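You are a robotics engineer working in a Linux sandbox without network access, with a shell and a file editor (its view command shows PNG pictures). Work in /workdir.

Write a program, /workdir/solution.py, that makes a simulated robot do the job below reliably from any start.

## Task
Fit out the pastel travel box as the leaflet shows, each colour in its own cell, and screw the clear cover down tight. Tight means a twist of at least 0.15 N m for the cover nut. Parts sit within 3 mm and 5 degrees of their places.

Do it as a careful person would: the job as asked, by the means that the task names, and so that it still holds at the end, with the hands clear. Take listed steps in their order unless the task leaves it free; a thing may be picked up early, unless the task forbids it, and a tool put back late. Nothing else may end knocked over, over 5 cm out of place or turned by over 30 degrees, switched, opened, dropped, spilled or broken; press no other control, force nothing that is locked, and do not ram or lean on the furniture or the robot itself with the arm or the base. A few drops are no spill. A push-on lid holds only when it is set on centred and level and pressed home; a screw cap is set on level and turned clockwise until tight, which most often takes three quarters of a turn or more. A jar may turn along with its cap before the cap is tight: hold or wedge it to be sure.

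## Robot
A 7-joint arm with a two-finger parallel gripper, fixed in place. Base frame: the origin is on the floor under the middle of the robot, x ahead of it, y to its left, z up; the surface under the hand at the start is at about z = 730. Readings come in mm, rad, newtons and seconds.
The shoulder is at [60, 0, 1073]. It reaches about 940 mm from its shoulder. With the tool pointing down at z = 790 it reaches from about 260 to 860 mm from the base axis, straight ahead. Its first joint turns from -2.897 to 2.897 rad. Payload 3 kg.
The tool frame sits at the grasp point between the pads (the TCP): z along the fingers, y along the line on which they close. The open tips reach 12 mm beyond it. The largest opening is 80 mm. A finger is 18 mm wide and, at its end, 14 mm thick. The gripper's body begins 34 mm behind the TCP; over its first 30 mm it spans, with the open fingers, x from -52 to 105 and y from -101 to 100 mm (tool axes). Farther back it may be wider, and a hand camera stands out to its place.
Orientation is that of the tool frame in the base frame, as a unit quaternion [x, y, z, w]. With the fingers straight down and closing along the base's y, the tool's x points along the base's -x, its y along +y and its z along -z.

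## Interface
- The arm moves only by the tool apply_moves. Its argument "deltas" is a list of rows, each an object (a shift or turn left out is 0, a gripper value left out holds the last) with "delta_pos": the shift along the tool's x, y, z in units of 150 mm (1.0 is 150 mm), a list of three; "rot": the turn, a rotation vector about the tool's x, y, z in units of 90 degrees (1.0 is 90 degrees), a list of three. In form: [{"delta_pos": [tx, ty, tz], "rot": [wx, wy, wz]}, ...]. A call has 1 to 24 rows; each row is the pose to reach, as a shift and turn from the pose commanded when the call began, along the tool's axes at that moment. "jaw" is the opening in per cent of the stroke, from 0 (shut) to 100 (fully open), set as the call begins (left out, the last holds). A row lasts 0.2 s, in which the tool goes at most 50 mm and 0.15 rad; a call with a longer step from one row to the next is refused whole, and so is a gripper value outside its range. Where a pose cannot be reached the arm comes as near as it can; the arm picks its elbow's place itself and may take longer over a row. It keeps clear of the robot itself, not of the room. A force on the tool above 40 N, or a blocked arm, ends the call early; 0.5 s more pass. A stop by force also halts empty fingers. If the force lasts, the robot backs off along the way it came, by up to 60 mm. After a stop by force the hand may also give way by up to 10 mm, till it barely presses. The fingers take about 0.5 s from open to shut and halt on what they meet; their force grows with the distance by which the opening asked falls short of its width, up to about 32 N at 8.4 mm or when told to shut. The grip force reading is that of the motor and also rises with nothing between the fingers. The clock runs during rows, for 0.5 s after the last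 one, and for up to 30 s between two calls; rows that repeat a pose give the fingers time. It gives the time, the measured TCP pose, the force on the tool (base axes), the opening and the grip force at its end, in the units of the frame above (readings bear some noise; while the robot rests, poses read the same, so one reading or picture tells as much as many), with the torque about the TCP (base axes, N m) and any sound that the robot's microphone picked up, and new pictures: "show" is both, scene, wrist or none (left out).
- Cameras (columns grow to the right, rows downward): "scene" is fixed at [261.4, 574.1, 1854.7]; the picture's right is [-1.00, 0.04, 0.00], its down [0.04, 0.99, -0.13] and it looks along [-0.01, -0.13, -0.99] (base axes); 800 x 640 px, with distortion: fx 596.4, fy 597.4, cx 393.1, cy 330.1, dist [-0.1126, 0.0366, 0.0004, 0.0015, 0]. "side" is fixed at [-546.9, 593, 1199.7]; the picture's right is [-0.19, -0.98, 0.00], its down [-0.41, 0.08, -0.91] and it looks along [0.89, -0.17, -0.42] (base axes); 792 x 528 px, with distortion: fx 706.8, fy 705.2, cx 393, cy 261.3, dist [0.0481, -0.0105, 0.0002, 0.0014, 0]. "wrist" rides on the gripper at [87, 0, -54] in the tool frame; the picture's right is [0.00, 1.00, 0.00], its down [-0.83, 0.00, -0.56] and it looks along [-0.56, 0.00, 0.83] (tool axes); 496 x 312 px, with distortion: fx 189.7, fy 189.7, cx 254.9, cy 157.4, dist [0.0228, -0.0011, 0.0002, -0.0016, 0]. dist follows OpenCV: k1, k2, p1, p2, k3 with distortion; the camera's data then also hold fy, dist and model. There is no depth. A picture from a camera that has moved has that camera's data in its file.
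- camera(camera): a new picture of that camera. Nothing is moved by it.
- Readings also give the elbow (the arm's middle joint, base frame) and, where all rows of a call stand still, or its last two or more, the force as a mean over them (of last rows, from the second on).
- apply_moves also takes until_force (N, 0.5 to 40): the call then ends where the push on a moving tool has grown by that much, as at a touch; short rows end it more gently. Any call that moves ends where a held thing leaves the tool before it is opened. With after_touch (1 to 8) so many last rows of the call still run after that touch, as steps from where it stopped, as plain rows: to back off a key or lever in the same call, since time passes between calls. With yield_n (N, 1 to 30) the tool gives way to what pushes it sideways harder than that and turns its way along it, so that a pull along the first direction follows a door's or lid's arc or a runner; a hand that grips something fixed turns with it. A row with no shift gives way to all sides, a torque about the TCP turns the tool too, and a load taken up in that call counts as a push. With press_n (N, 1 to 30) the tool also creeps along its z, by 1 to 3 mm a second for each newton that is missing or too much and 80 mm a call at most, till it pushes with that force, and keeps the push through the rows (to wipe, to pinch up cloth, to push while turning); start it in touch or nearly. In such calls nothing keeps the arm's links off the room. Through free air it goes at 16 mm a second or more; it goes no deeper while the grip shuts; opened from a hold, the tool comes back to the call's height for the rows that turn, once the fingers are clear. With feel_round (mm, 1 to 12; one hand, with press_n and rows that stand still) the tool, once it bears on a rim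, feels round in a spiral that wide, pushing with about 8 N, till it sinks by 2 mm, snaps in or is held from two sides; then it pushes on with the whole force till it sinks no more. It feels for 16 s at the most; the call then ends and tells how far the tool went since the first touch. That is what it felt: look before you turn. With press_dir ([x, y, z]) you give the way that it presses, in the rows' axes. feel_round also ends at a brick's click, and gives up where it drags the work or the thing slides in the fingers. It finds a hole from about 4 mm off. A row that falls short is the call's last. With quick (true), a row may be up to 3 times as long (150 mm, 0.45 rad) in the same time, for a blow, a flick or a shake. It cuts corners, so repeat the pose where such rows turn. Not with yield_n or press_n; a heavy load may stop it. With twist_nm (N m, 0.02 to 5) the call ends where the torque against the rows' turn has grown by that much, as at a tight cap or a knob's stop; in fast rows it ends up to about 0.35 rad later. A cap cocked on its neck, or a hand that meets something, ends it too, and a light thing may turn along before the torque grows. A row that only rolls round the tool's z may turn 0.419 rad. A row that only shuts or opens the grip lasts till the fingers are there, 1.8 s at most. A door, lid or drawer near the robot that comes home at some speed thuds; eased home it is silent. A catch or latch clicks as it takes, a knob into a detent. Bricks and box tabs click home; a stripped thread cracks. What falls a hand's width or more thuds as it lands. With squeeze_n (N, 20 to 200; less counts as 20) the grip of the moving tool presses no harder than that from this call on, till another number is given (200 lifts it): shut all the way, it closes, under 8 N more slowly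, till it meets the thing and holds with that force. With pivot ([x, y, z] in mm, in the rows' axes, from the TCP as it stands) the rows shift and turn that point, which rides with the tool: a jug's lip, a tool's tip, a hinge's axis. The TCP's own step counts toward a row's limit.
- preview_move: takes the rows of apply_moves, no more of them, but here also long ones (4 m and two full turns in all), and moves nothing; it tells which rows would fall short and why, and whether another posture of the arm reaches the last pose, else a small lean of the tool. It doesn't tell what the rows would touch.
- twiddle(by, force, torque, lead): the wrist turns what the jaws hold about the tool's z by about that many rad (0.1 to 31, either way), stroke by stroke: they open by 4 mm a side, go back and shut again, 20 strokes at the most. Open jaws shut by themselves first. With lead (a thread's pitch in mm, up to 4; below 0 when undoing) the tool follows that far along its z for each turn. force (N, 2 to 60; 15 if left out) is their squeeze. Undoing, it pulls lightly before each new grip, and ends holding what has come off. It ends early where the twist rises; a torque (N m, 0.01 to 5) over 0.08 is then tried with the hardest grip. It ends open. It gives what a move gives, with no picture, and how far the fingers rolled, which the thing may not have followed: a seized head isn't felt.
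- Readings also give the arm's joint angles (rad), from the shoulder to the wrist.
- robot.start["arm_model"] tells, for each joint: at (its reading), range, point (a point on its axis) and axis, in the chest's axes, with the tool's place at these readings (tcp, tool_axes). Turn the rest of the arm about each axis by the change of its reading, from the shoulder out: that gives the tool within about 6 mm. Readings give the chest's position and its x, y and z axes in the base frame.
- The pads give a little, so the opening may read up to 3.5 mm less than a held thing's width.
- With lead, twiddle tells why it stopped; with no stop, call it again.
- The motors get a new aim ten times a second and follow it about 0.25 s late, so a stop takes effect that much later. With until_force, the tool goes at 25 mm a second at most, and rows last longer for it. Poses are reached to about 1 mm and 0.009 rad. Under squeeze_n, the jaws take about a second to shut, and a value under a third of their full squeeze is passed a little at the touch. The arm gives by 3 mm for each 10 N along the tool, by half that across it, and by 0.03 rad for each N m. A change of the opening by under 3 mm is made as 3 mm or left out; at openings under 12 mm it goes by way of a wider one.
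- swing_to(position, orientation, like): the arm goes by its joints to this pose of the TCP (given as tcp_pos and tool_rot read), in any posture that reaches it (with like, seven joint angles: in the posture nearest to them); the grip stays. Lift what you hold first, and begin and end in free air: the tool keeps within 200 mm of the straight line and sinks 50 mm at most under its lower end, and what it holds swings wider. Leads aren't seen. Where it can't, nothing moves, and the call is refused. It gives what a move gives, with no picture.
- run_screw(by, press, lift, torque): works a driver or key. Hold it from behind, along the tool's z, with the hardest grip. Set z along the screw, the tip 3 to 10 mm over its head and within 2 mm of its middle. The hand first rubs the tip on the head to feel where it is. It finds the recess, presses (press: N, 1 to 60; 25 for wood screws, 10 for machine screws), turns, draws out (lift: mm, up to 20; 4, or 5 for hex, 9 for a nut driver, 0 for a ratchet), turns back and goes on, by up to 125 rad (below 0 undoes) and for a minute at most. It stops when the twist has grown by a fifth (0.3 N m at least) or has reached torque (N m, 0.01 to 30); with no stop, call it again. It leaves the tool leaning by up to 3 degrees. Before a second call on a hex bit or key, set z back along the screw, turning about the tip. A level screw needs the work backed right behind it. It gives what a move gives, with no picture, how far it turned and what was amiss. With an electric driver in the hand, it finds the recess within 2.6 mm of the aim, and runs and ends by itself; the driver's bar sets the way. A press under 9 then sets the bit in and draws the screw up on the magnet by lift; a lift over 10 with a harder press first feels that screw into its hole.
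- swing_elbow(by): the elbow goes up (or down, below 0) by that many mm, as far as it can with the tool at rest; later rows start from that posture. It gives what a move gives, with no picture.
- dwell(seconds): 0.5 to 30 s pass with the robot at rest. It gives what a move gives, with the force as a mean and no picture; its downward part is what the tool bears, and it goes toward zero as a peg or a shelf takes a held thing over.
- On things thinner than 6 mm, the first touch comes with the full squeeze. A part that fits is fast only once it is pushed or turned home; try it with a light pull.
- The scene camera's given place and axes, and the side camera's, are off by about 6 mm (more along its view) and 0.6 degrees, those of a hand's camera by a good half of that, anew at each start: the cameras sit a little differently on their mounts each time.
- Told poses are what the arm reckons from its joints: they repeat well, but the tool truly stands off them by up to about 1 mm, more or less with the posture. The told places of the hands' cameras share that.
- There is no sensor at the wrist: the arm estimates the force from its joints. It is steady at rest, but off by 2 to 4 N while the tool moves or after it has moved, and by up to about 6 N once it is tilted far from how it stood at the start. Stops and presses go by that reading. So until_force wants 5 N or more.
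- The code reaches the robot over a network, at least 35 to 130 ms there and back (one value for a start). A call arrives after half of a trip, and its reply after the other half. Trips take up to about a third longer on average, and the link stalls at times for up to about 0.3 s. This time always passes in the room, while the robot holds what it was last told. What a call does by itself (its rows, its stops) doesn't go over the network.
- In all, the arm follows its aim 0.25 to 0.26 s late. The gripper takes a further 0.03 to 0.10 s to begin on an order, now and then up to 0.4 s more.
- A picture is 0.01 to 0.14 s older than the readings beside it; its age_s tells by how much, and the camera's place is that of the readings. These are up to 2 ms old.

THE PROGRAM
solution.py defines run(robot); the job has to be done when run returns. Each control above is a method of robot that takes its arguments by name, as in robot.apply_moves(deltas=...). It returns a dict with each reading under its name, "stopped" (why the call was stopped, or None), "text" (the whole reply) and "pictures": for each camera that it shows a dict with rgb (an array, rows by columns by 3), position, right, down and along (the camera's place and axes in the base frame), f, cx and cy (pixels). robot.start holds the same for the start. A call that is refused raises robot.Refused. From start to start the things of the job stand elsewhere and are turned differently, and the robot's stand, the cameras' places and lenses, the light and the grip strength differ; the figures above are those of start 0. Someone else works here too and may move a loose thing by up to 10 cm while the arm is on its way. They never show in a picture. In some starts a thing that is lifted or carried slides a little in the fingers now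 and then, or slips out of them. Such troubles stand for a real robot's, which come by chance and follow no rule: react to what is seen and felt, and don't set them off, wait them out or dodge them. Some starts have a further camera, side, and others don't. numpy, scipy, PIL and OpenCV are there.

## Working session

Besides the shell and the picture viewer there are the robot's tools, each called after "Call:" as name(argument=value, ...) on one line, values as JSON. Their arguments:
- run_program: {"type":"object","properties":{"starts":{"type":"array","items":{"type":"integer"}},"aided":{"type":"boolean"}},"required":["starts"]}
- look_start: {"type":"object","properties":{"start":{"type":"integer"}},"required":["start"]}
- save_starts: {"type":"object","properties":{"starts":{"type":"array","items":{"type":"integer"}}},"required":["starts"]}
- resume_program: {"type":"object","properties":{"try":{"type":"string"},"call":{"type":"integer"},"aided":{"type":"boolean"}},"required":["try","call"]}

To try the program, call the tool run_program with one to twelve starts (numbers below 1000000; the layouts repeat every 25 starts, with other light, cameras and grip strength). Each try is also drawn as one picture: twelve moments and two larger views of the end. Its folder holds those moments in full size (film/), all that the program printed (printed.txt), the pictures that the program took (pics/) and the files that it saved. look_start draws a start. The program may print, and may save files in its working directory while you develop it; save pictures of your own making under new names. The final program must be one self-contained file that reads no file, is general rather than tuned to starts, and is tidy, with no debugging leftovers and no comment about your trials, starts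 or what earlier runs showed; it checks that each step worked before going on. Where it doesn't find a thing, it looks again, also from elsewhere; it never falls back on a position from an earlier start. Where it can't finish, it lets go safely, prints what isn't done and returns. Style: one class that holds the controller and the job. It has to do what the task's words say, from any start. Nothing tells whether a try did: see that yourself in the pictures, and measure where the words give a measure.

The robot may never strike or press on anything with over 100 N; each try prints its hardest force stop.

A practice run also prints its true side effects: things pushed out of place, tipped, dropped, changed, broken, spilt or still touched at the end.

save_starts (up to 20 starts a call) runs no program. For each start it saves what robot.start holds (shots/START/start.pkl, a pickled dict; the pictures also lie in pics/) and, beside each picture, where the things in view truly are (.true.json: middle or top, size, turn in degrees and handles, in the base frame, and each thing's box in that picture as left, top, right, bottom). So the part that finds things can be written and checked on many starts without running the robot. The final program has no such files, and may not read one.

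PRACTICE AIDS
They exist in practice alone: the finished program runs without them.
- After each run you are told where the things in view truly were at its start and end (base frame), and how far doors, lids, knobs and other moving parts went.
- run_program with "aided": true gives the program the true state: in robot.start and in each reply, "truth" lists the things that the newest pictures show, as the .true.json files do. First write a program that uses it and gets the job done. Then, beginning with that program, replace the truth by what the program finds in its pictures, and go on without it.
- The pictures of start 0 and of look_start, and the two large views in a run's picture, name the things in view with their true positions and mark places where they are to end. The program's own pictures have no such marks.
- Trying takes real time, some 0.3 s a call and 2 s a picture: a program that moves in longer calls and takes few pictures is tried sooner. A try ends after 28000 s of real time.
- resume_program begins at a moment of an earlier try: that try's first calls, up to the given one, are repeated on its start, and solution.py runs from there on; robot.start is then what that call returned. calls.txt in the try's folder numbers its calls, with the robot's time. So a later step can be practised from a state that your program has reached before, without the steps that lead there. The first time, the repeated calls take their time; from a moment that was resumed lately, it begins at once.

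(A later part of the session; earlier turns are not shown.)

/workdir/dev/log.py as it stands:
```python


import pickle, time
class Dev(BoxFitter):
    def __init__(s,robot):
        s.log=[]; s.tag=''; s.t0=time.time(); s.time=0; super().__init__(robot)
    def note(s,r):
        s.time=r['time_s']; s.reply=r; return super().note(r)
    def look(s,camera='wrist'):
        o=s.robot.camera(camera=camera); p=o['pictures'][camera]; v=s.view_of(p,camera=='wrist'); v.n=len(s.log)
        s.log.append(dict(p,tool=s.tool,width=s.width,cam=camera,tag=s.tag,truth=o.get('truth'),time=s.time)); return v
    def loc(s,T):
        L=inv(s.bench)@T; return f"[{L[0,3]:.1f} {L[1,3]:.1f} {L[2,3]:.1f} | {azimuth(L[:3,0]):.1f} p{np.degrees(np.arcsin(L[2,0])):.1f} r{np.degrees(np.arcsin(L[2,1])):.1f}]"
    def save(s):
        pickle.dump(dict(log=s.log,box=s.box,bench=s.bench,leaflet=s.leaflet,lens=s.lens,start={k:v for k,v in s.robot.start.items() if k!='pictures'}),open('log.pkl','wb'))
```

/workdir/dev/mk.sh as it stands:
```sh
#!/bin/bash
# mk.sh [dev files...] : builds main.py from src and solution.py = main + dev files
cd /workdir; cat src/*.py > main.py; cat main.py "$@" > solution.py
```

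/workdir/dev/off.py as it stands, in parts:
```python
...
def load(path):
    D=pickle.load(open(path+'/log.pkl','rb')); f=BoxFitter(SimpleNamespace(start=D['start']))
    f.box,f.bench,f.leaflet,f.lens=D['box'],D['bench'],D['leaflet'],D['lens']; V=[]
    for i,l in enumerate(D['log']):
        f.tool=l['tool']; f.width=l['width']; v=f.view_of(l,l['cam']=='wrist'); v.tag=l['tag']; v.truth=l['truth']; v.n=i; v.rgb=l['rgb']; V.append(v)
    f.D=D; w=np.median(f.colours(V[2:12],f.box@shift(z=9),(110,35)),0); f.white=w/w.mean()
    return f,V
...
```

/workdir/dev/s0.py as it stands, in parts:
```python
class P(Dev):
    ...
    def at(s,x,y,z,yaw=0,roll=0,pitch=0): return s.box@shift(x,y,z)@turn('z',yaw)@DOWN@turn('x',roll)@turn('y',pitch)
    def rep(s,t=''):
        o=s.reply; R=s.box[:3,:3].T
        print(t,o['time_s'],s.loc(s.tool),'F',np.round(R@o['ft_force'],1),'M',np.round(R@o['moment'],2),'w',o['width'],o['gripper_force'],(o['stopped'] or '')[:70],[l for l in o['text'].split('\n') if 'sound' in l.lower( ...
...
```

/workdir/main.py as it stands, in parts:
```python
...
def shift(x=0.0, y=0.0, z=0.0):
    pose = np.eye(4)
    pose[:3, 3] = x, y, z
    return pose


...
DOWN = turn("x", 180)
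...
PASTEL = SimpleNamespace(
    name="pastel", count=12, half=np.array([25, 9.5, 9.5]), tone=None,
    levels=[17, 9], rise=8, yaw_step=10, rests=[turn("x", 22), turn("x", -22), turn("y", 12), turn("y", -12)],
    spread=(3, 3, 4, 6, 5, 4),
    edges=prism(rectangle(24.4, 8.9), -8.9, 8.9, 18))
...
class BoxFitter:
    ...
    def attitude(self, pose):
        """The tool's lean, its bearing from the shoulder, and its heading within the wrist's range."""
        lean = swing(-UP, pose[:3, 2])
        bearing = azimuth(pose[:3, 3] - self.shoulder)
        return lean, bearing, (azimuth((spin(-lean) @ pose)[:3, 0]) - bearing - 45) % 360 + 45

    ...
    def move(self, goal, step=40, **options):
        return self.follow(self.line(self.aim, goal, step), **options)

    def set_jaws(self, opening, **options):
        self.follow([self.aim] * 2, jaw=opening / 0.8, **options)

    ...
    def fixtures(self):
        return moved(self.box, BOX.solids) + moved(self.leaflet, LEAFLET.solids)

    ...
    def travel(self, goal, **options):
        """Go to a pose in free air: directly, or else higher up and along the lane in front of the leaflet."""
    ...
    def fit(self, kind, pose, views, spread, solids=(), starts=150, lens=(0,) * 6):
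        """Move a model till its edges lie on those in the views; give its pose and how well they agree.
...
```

View /tmp/a.png

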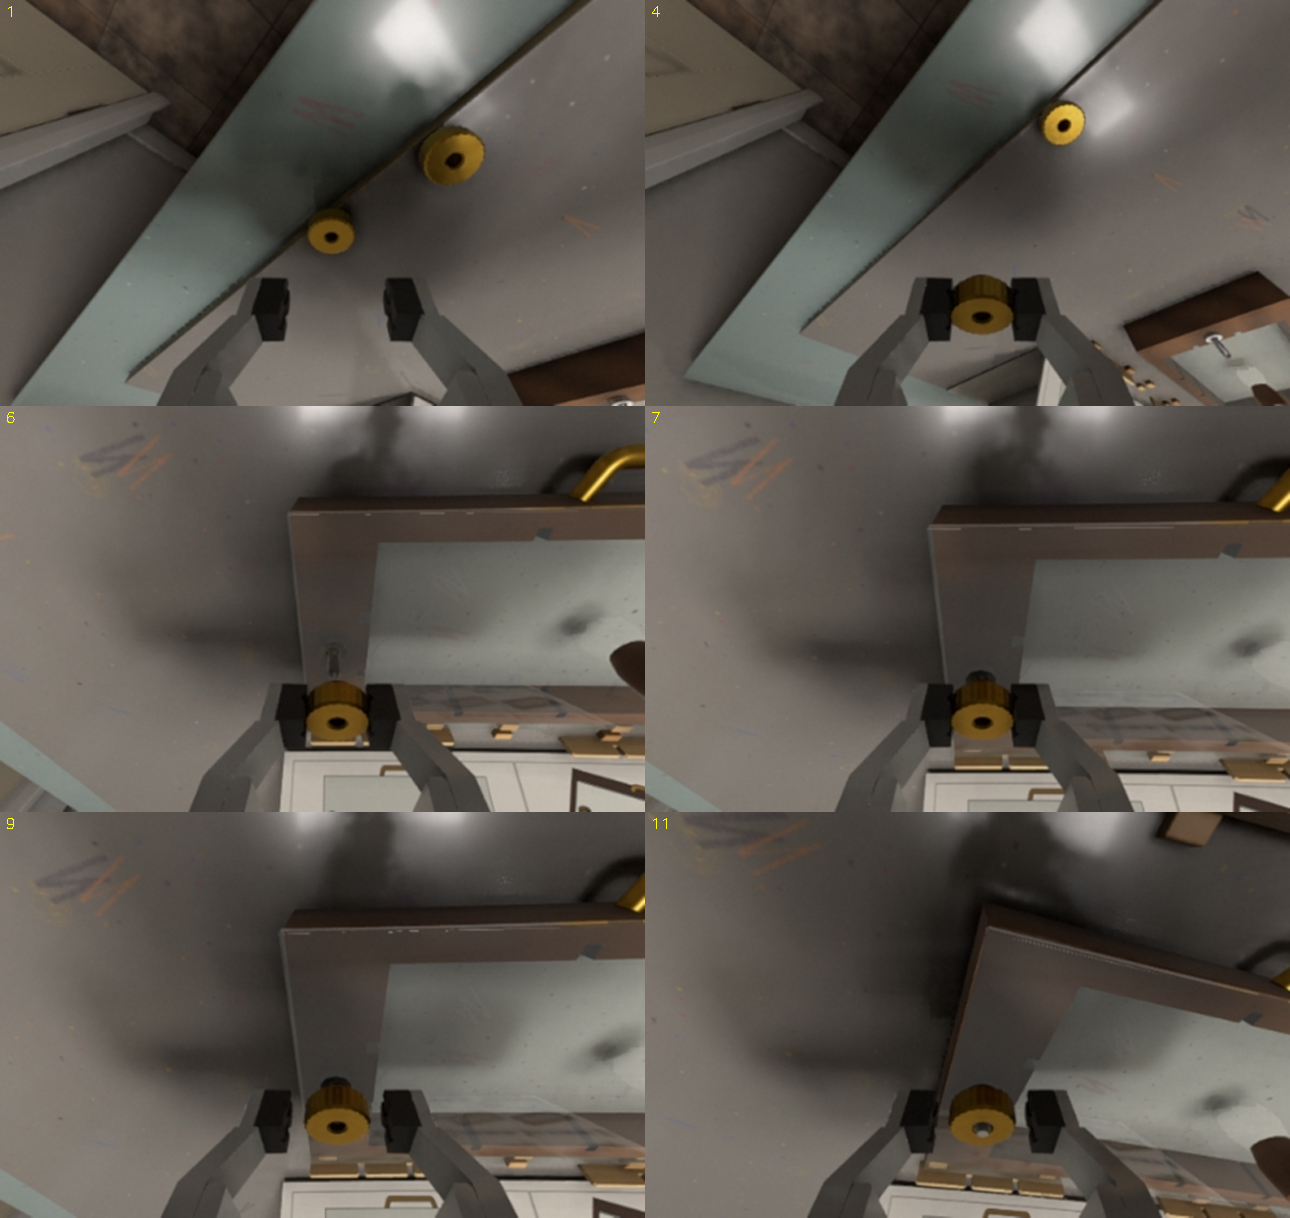

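Call:
resume_program(try="012_start0", call=38)

```text
start 0: the program ran to its end; ended at 208 s after 16 calls; force stops 0; side effects: none; picture: runs/013_start0/film.png
truly, at the start (base frame, mm): pastel travel box middle [429.0, 387.0, 764.0], turned -45.0 degrees; short divider middle [203.0, 771.0, 745.0], turned 126.0 degrees; short divider middle [448.0, 571.0, 747.0], turned -45.0 degrees; short divider middle [593.0, 404.0, 747.0], turned -45.0 degrees; long divider middle [327.0, 284.0, 747.0], turned -45.0 degrees; long divider middle [352.0, 310.0, 747.0], turned -45.0 degrees; jumbo pastel middle [215.0, 587.0, 748.0], turned -46.0 degrees; jumbo pastel middle [98.0, 517.0, 748.0], turned 58.0 degrees; jumbo pastel middle [150.0, 436.0, 748.0], turned 30.0 degrees; jumbo pastel middle [122.0, 667.0, 748.0], turned -89.0 degrees; jumbo pastel middle [51.0, 560.0, 748.0], turned 67.0 degrees; jumbo pastel middle [375.0, 713.0, 748.0], turned -93.0 degrees; jumbo pastel middle [175.0, 634.0, 748.0], turned 51.0 degrees; jumbo pastel middle [315.0, 571.0, 748.0], turned -49.0 degrees; jumbo pastel middle [186.0, 525.0, 748.0], turned -101.0 degrees; jumbo pastel middle [273.0, 696.0, 748.0], turned -106.0 degrees
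truly, at the end (base frame, mm): pastel travel box middle [424.0, 385.0, 764.0], turned -48.0 degrees; short divider middle [203.0, 772.0, 745.0], turned 126.0 degrees; short divider middle [448.0, 571.0, 747.0], turned -45.0 degrees; short divider middle [593.0, 404.0, 747.0], turned -45.0 degrees; long divider middle [327.0, 284.0, 747.0], turned -45.0 degrees; long divider middle [352.0, 310.0, 747.0], turned -45.0 degrees; jumbo pastel middle [215.0, 587.0, 748.0], turned -46.0 degrees; jumbo pastel middle [98.0, 517.0, 748.0], turned 58.0 degrees; jumbo pastel middle [150.0, 436.0, 748.0], turned 30.0 degrees; jumbo pastel middle [122.0, 667.0, 748.0], turned -89.0 degrees; jumbo pastel middle [51.0, 560.0, 748.0], turned 67.0 degrees; jumbo pastel middle [375.0, 713.0, 748.0], turned -93.0 degrees; jumbo pastel middle [175.0, 634.0, 748.0], turned 51.0 degrees; jumbo pastel middle [315.0, 571.0, 748.0], turned -49.0 degrees; jumbo pastel middle [186.0, 525.0, 748.0], turned -101.0 degrees; jumbo pastel middle [273.0, 696.0, 748.0], turned -106.0 degrees
time_s: 190.1
tcp_pos: [529.2, 286.9, 785.2]
tool_rot: [-0.478, 0.878, 0.005, 0.001]
ft_force: [-1.3, -0.5, -1.1]
mean force: [-1.24, -0.62, -1.14]
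moment: [0.02, -0.15, 0.17]
width: 36.9
gripper_force: 0.1
joint angles: [0.351, 0.524, 0.176, 2.197, -0.19, 0.431, -0.319]
elbow: [270.0, 92.1, 1306.2]
chest position: [-0.1, -0.1, 1073.1]
chest axes: [[1.0, 0.0, 0.0], [0.0, 1.0, 0.0], [0.0, 0.0, 1.0]]
fingers rolled: 13.771
strokes: 7
stopped: the twist at the wrist rose to the torque asked for
['stopped', 'text', 'time_s', 'tcp_pos', 'tool_rot', 'ft_force', 'mean force', 'moment', 'width', 'gripper_force', 'joint angles', 'elbow', 'chest position', 'chest axes', 'fingers rolled', 'strokes', 'pictures', 'arm_model']
shut 191.3 [142.9 -9.6 46.8 | -77.6 p-0.4 r0.3] F [-0.3 -1.3 -1.1] M [ 0.12 -0.26  0.2 ] w 23.6 32.1  
1 192.4 [143.0 -9.7 46.8 | -80.0 p-0.4 r0.2] F [-1.  -1.1 -1.1] M [ 0.01 -0.31  0.37] w 23.6 32.3  
2 193.6 [143.1 -9.8 46.8 | -82.6 p-0.1 r0.5] F [-1.8 -1.7 -0.1] M [ 0.04 -0.49  0.36] w 23.6 31.5  
3 194.8 [143.1 -9.8 46.8 | -84.8 p-0.3 r0.5] F [ 0.3  0.3 -1. ] M [-0.09 -0.33  0.44] w 23.6 31.9  
4 195.9 [143.1 -9.8 46.7 | -87.6 p-0.4 r0.4] F [ 0.4 -0.5 -1.3] M [0.01 0.08 0.23] w 23.6 31.9  
5 197.1 [143.2 -9.9 46.7 | -90.2 p-0.4 r0.4] F [-1.2 -0.8 -0.7] M [ 0.12 -0.06  0.17] w 23.6 32.2  
6 198.2 [143.2 -9.8 46.7 | -92.7 p-0.4 r0.5] F [ 0.3 -0.6 -0.8] M [0.13 0.06 0.22] w 23.6 32.4  
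7 199.4 [143.0 -10.1 46.7 | -95.1 p-0.4 r0.4] F [ 0.7  0.3 -1.2] M [ 0.01 -0.04  0.25] w 23.6 32.0  
8 200.6 [143.0 -10.4 46.8 | -97.6 p-0.0 r0.5] F [-0.5 -0.2  0. ] M [-0.23 -0.34  0.24] w 23.9 31.6  
9 201.7 [142.9 -10.1 46.8 | -100.1 p-0.1 r0.3] F [ 0.6 -2.3 -0.8] M [ 0.09 -0.04  0.3 ] w 23.9 31.9  
10 202.9 [142.8 -10.2 46.8 | -102.2 p-0.2 r0.4] F [ 1.1 -2.5 -0.3] M [ 0.16 -0.11  0.29] w 24.3 32.4  
11 204.4 [142.9 -10.4 46.8 | -105.2 p-0.0 r0.5] F [ 0.1 -0.4 -0.9] M [ 0.03 -0.06  0.5 ] w 24.3 31.4  
12 205.6 [143.0 -10.1 46.8 | -107.7 p-0.1 r0.4] F [ 0.9 -0.4 -0.6] M [-0.04 -0.05  0.2 ] w 24.7 31.8  
open 206.8 [142.8 -9.9 47.1 | -108.2 p-0.3 r0.8] F [ 0.6 -1.5 -0.4] M [0.14 0.06 0.09] w 39.5 0.0
```

```bash
cd /workdir && cat > dev/x7.py <<'E'
def run(robot):
    s=P(robot)
    L=[(-389.9,-155.7,111.9),(-277.6,35.6,169.5),(-292.7,-20.2,0.3),(-355.0,-15.4,96.9),(-326.1,-152.5,102.7),(-414.7,-29.8,136.5),(-231.9,-173.5,75.2),(-269.5,-84.4,124.5)]
    C=[(-96,38),(-32,38),(32,38),(96,38),(-96,-38),(-32,-38),(32,-38),(96,-38)]
    try:
        for (x,y,w),(cx,cy),d in zip(L,C,(4,4,6,6,8,8,5,5)):
            w=max((w,w+180),key=lambda a:-abs(s.attitude(s.at(x,y,0,a))[2]-200))
            s.travel(s.at(x,y,70,w),jaw=30/.8); s.move(s.at(x,y,19-d+12,w),8); s.set_jaws(0); s.rep(f'shut {d}')
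            s.move(s.at(x,y,90,w),20); s.travel(s.at(cx,cy,90,180)); s.move(s.at(cx,cy,43,180),10); s.rep('  low'); v=s.look()
            held=s.tool@DOWN@shift(z=-12+d-9.5); p,q=s.fit(PASTEL,held,[v],(2,.3,1.5,.5,4,.5)); print('   held',s.loc(p),round(q,2))
            s.set_jaws(27); s.move(s.at(cx,cy,80,180),20); V=[s.look()]; s.move(s.at(cx,cy,80,-130),20); V.append(s.look())
            p,q=s.fit(PASTEL,s.box@shift(cx,cy,18.5),V,(3,3,0,0,0,4),s.fixtures()); print('   lies',s.loc(p),round(q,2))
            if d==6:
                s.move(s.at(0,0,40,180)); s.move(s.at(0,0,10,180),4,until_force=6); s.rep('stop'); s.move(s.at(0,0,80,180)); s.rep('back')
                g=s.at(0,0,80,180); s.note(robot.swing_to(position=list(g[:3,3]),orientation=list(Rotation.from_matrix(g[:3,:3]).as_quat()),like=list(s.joints))); s.rep('swung'); s.aim=g
    finally: s.save()
E
dev/mk.sh dev/log.py dev/s0.py dev/x7.py
```

```text
(no output)
```

Call:
run_program(starts=[0])

```text
start 0: the program ran to its end; ended at 158 s after 106 calls; force stops 0; side effects: none; picture: runs/014_start0/film.png
truly, at the start (base frame, mm): pastel travel box middle [429.0, 387.0, 764.0], turned -45.0 degrees; short divider middle [203.0, 771.0, 745.0], turned 126.0 degrees; short divider middle [448.0, 571.0, 747.0], turned -45.0 degrees; short divider middle [593.0, 404.0, 747.0], turned -45.0 degrees; long divider middle [327.0, 284.0, 747.0], turned -45.0 degrees; long divider middle [352.0, 310.0, 747.0], turned -45.0 degrees; jumbo pastel middle [215.0, 587.0, 748.0], turned -46.0 degrees; jumbo pastel middle [98.0, 517.0, 748.0], turned 58.0 degrees; jumbo pastel middle [150.0, 436.0, 748.0], turned 30.0 degrees; jumbo pastel middle [122.0, 667.0, 748.0], turned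 -89.0 degrees; jumbo pastel middle [51.0, 560.0, 748.0], turned 67.0 degrees; jumbo pastel middle [375.0, 713.0, 748.0], turned -93.0 degrees; jumbo pastel middle [175.0, 634.0, 748.0], turned 51.0 degrees; jumbo pastel middle [315.0, 571.0, 748.0], turned -49.0 degrees; jumbo pastel middle [186.0, 525.0, 748.0], turned -101.0 degrees; jumbo pastel middle [273.0, 696.0, 748.0], turned -106.0 degrees
truly, at the end (base frame, mm): pastel travel box middle [429.0, 387.0, 764.0], turned -45.0 degrees; short divider middle [203.0, 771.0, 745.0], turned 126.0 degrees; short divider middle [448.0, 571.0, 747.0], turned -45.0 degrees; short divider middle [593.0, 404.0, 747.0], turned -45.0 degrees; long divider middle [327.0, 284.0, 747.0], turned -45.0 degrees; long divider middle [352.0, 310.0, 747.0], turned -45.0 degrees; jumbo pastel middle [486.0, 398.0, 756.0], turned 134.0 degrees; jumbo pastel middle [341.0, 435.0, 756.0], turned -45.0 degrees; jumbo pastel middle [432.0, 344.0, 756.0], turned -45.0 degrees; jumbo pastel middle [386.0, 390.0, 756.0], turned 135.0 degrees; jumbo pastel middle [395.0, 488.0, 756.0], turned -45.0 degrees; jumbo pastel middle [375.0, 713.0, 748.0], turned -93.0 degrees; jumbo pastel middle [530.0, 353.0, 756.0], turned -45.0 degrees; jumbo pastel middle [315.0, 571.0, 748.0], turned -49.0 degrees; jumbo pastel middle [477.0, 299.0, 756.0], turned 135.0 degrees; jumbo pastel middle [273.0, 696.0, 748.0], turned -106.0 degrees
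0.7] M [-0.01  0.1   0.07] w 18.2 31.8  
  low 55.5 [32.5 37.7 43.4 | -179.9 p-0.0 r-0.1] F [0.3 0.3 0. ] M [0.04 0.   0.01] w 17.9 31.9  
   held [30.8 37.5 27.2 | -179.9 p3.1 r0.1] 0.67
   lies [31.3 37.1 18.5 | -0.1 p0.0 r0.0] 0.5
stop 64.3 [-0.0 0.1 22.1 | 180.0 p0.0 r0.0] F [-0.8 -0.5  0.1] M [ 0.12 -0.11  0.02] w 27.0 0.0 stopped in row 7: the force on the tool changed by as much as was aske 
back 65.2 [0.2 -0.4 79.5 | 180.0 p0.0 r0.0] F [-1.3  0.4 -0.6] M [ 0.   -0.11  0.11] w 27.0 0.1  
swung 66.0 [0.1 -0.1 79.5 | 180.0 p0.0 r0.0] F [-1.   0.7 -0.2] M [-0.01 -0.07  0.1 ] w 27.0 0.1  
shut 6 72.9 [-354.8 -15.0 24.9 | -83.0 p-0.1 r0.1] F [-0.3 -0.  -0.1] M [ 0.01  0.05 -0.04] w 18.2 31.7  
  low 79.4 [95.6 37.8 42.9 | -179.7 p-0.3 r0.2] F [-0.2  0.5 -0.5] M [ 0.02 -0.13  0.1 ] w 18.2 32.1  
   held [95.2 37.6 28.8 | -179.6 p2.3 r-0.3] 0.6
   lies [94.8 37.6 18.5 | 0.1 p0.0 r0.0] 0.54
stop 87.6 [0.3 0.3 21.7 | 180.0 p-0.0 r0.3] F [ 0.6 -0.7  1.3] M [ 0.02  0.22 -0.01] w 27.0 0.0 stopped in row 7: the force on the tool changed by as much as was aske 
back 88.6 [-0.2 0.2 79.6 | 180.0 p0.0 r-0.3] F [ 0.1 -0.4 -1.7] M [ 0.   -0.01 -0.01] w 27.4 0.1  
swung 89.4 [-0.3 0.3 79.6 | 180.0 p0.0 r-0.3] F [-0.2 -0.5 -1.1] M [ 0.02 -0.05 -0.02] w 27.4 0.1  
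shut 8 96.1 [-326.0 -152.6 22.3 | -77.5 p0.3 r0.2] F [-1.2  1.6  0.9] M [-0.11 -0.06  0.12] w 18.2 32.3  
  low 102.8 [-96.1 -38.2 43.0 | 180.0 p0.0 r0.1] F [-0.6 -0.5  0.3] M [ 0.08 -0.08  0.04] w 18.2 31.8  
   held [-96.7 -38.4 30.5 | -179.9 p-1.4 r-0.1] 0.5
   lies [-96.6 -38.7 18.5 | -0.4 p0.0 r0.0] 0.52
shut 8 113.3 [-414.9 -29.6 23.1 | -43.4 p0.2 r-0.2] F [-0.5 -0.6  0. ] M [0.07 0.   0.11] w 18.2 31.5  
  low 121.0 [-32.1 -37.9 43.4 | 179.8 p0.1 r-0.0] F [ 0.1  0.2 -0.3] M [0.08 0.06 0.03] w 18.2 32.4  
   held [-32.8 -38.2 31.0 | 179.9 p2.6 r-0.0] 0.56
   lies [-33.1 -38.6 18.5 | -0.9 p0.0 r0.0] 0.42
shut 5 130.4 [-232.1 -173.8 26.2 | -104.7 p-0.1 r-0.0] F [0. 0. 1.] M [-0.04  0.04  0.03] w 17.9 31.8  
  low 136.3 [31.8 -37.7 42.9 | -179.7 p0.1 r0.1] F [-0.8 -1.  -0.7] M [ 0.05 -0.04  0.15] w 17.9 32.0  
   held [32.5 -38.0 27.3 | -179.6 p3.1 r-0.1] 0.63
   lies [31.7 -38.6 18.5 | -0.3 p0.0 r0.0] 0.45
shut 5 146.7 [-269.7 -83.9 26.2 | -55.7 p-0.1 r-0.1] F [ 0.5 -0.1 -0.3] M [-0.    0.1   0.03] w 17.9 32.4  
  low 154.0 [96.0 -37.7 42.9 | -179.9 p0.0 r0.1] F [ 0.8 -1.3 -0.1] M [0.19 0.13 0.17] w 17.9 32.1  
   held [95.9 -37.8 27.7 | -179.8 p2.6 r-0.2] 0.56
   lies [95.2 -38.3 18.5 | 0.5 p0.0 r0.0] 0.5
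```

```bash
cd /workdir && grep -h leaflet runs/010_start*/printed.txt runs/009_start0/printed.txt | cut -c1-120; python - <<'E'
import json,glob
for k in range(25):
    T={}
    for f in glob.glob(f'/workdir/shots/{k}/pics/*.true.json'):
        d=json.load(open(f)); d=d if isinstance(d,list) else d.get('things',d)
        for t in d:
            if isinstance(t,dict) and t.get('tilt',0)>2: T[t['name']+str(t['centre'])]=t['tilt']
    if T: print(k,[(n[:12],v) for n,v in T.items()])
E
```

```text
leaflet [-18.8 152.3 0.0 | 0.0 p0.0 r0.0] box [-0.0 0.0 0.0 | -0.0 p0.0 r0.0]
leaflet [-18.2 152.3 0.0 | 0.1 p0.0 r0.0] box [0.0 0.0 0.0 | 0.0 p0.0 r0.0]
leaflet [-19.7 152.6 0.0 | -0.0 p0.0 r0.0] box [0.0 0.0 0.0 | 0.0 p0.0 r0.0]
leaflet [-19.7 152.7 0.0 | -0.1 p0.0 r0.0] box [-0.0 0.0 0.0 | 0.0 p0.0 r0.0]
leaflet [-19.9 152.6 0.0 | -0.0 p0.0 r0.0] box [-0.0 0.0 0.0 | -0.0 p0.0 r0.0]
leaflet [-18.6 152.5 0.0 | 0.0 p0.0 r0.0] box [-0.0 0.0 0.0 | -0.0 p0.0 r0.0]
leaflet [-18.7 153.0 0.0 | 0.2 p0.0 r0.0] box [-0.0 0.0 0.0 | -0.0 p0.0 r0.0]
leaflet [-19.5 152.6 0.0 | -0.0 p0.0 r0.0] box [0.0 0.0 0.0 | -0.0 p0.0 r0.0]
leaflet [-20.1 152.4 0.0 | -0.1 p0.0 r0.0] box [0.0 0.0 0.0 | -0.0 p0.0 r0.0]
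leaflet [-18.8 152.5 0.0 | 0.1 p0.0 r0.0] box [-0.0 0.0 0.0 | -0.0 p0.0 r0.0]
leaflet [-19.2 152.7 0.0 | -0.0 p0.0 r0.0] box [0.0 -0.0 0.0 | 0.0 p0.0 r0.0]
leaflet [-19.1 152.6 0.0 | 0.1 p0.0 r0.0] box [0.0 0.0 0.0 | -0.0 p0.0 r0.0]
leaflet [-20.5 152.9 0.0 | -0.1 p0.0 r0.0] box [0.0 0.0 0.0 | 0.0 p0.0 r0.0]
0 [('short divide', 8)]
1 [('jumbo pastel', 13)]
5 [('short divide', 101)]
7 [('jumbo pastel', 11), ('jumbo pastel', 18)]
9 [('jumbo pastel', 20)]
10 [('jumbo pastel', 90)]
12 [('jumbo pastel', 90)]
13 [('jumbo pastel', 24)]
15 [('jumbo pastel', 12)]
18 [('jumbo pastel', 90)]
19 [('jumbo pastel', 90)]
20 [('jumbo pastel', 18)]
21 [('jumbo pastel', 16), ('jumbo pastel', 90)]
23 [('jumbo pastel', 12)]
24 [('jumbo pastel', 15)]
```

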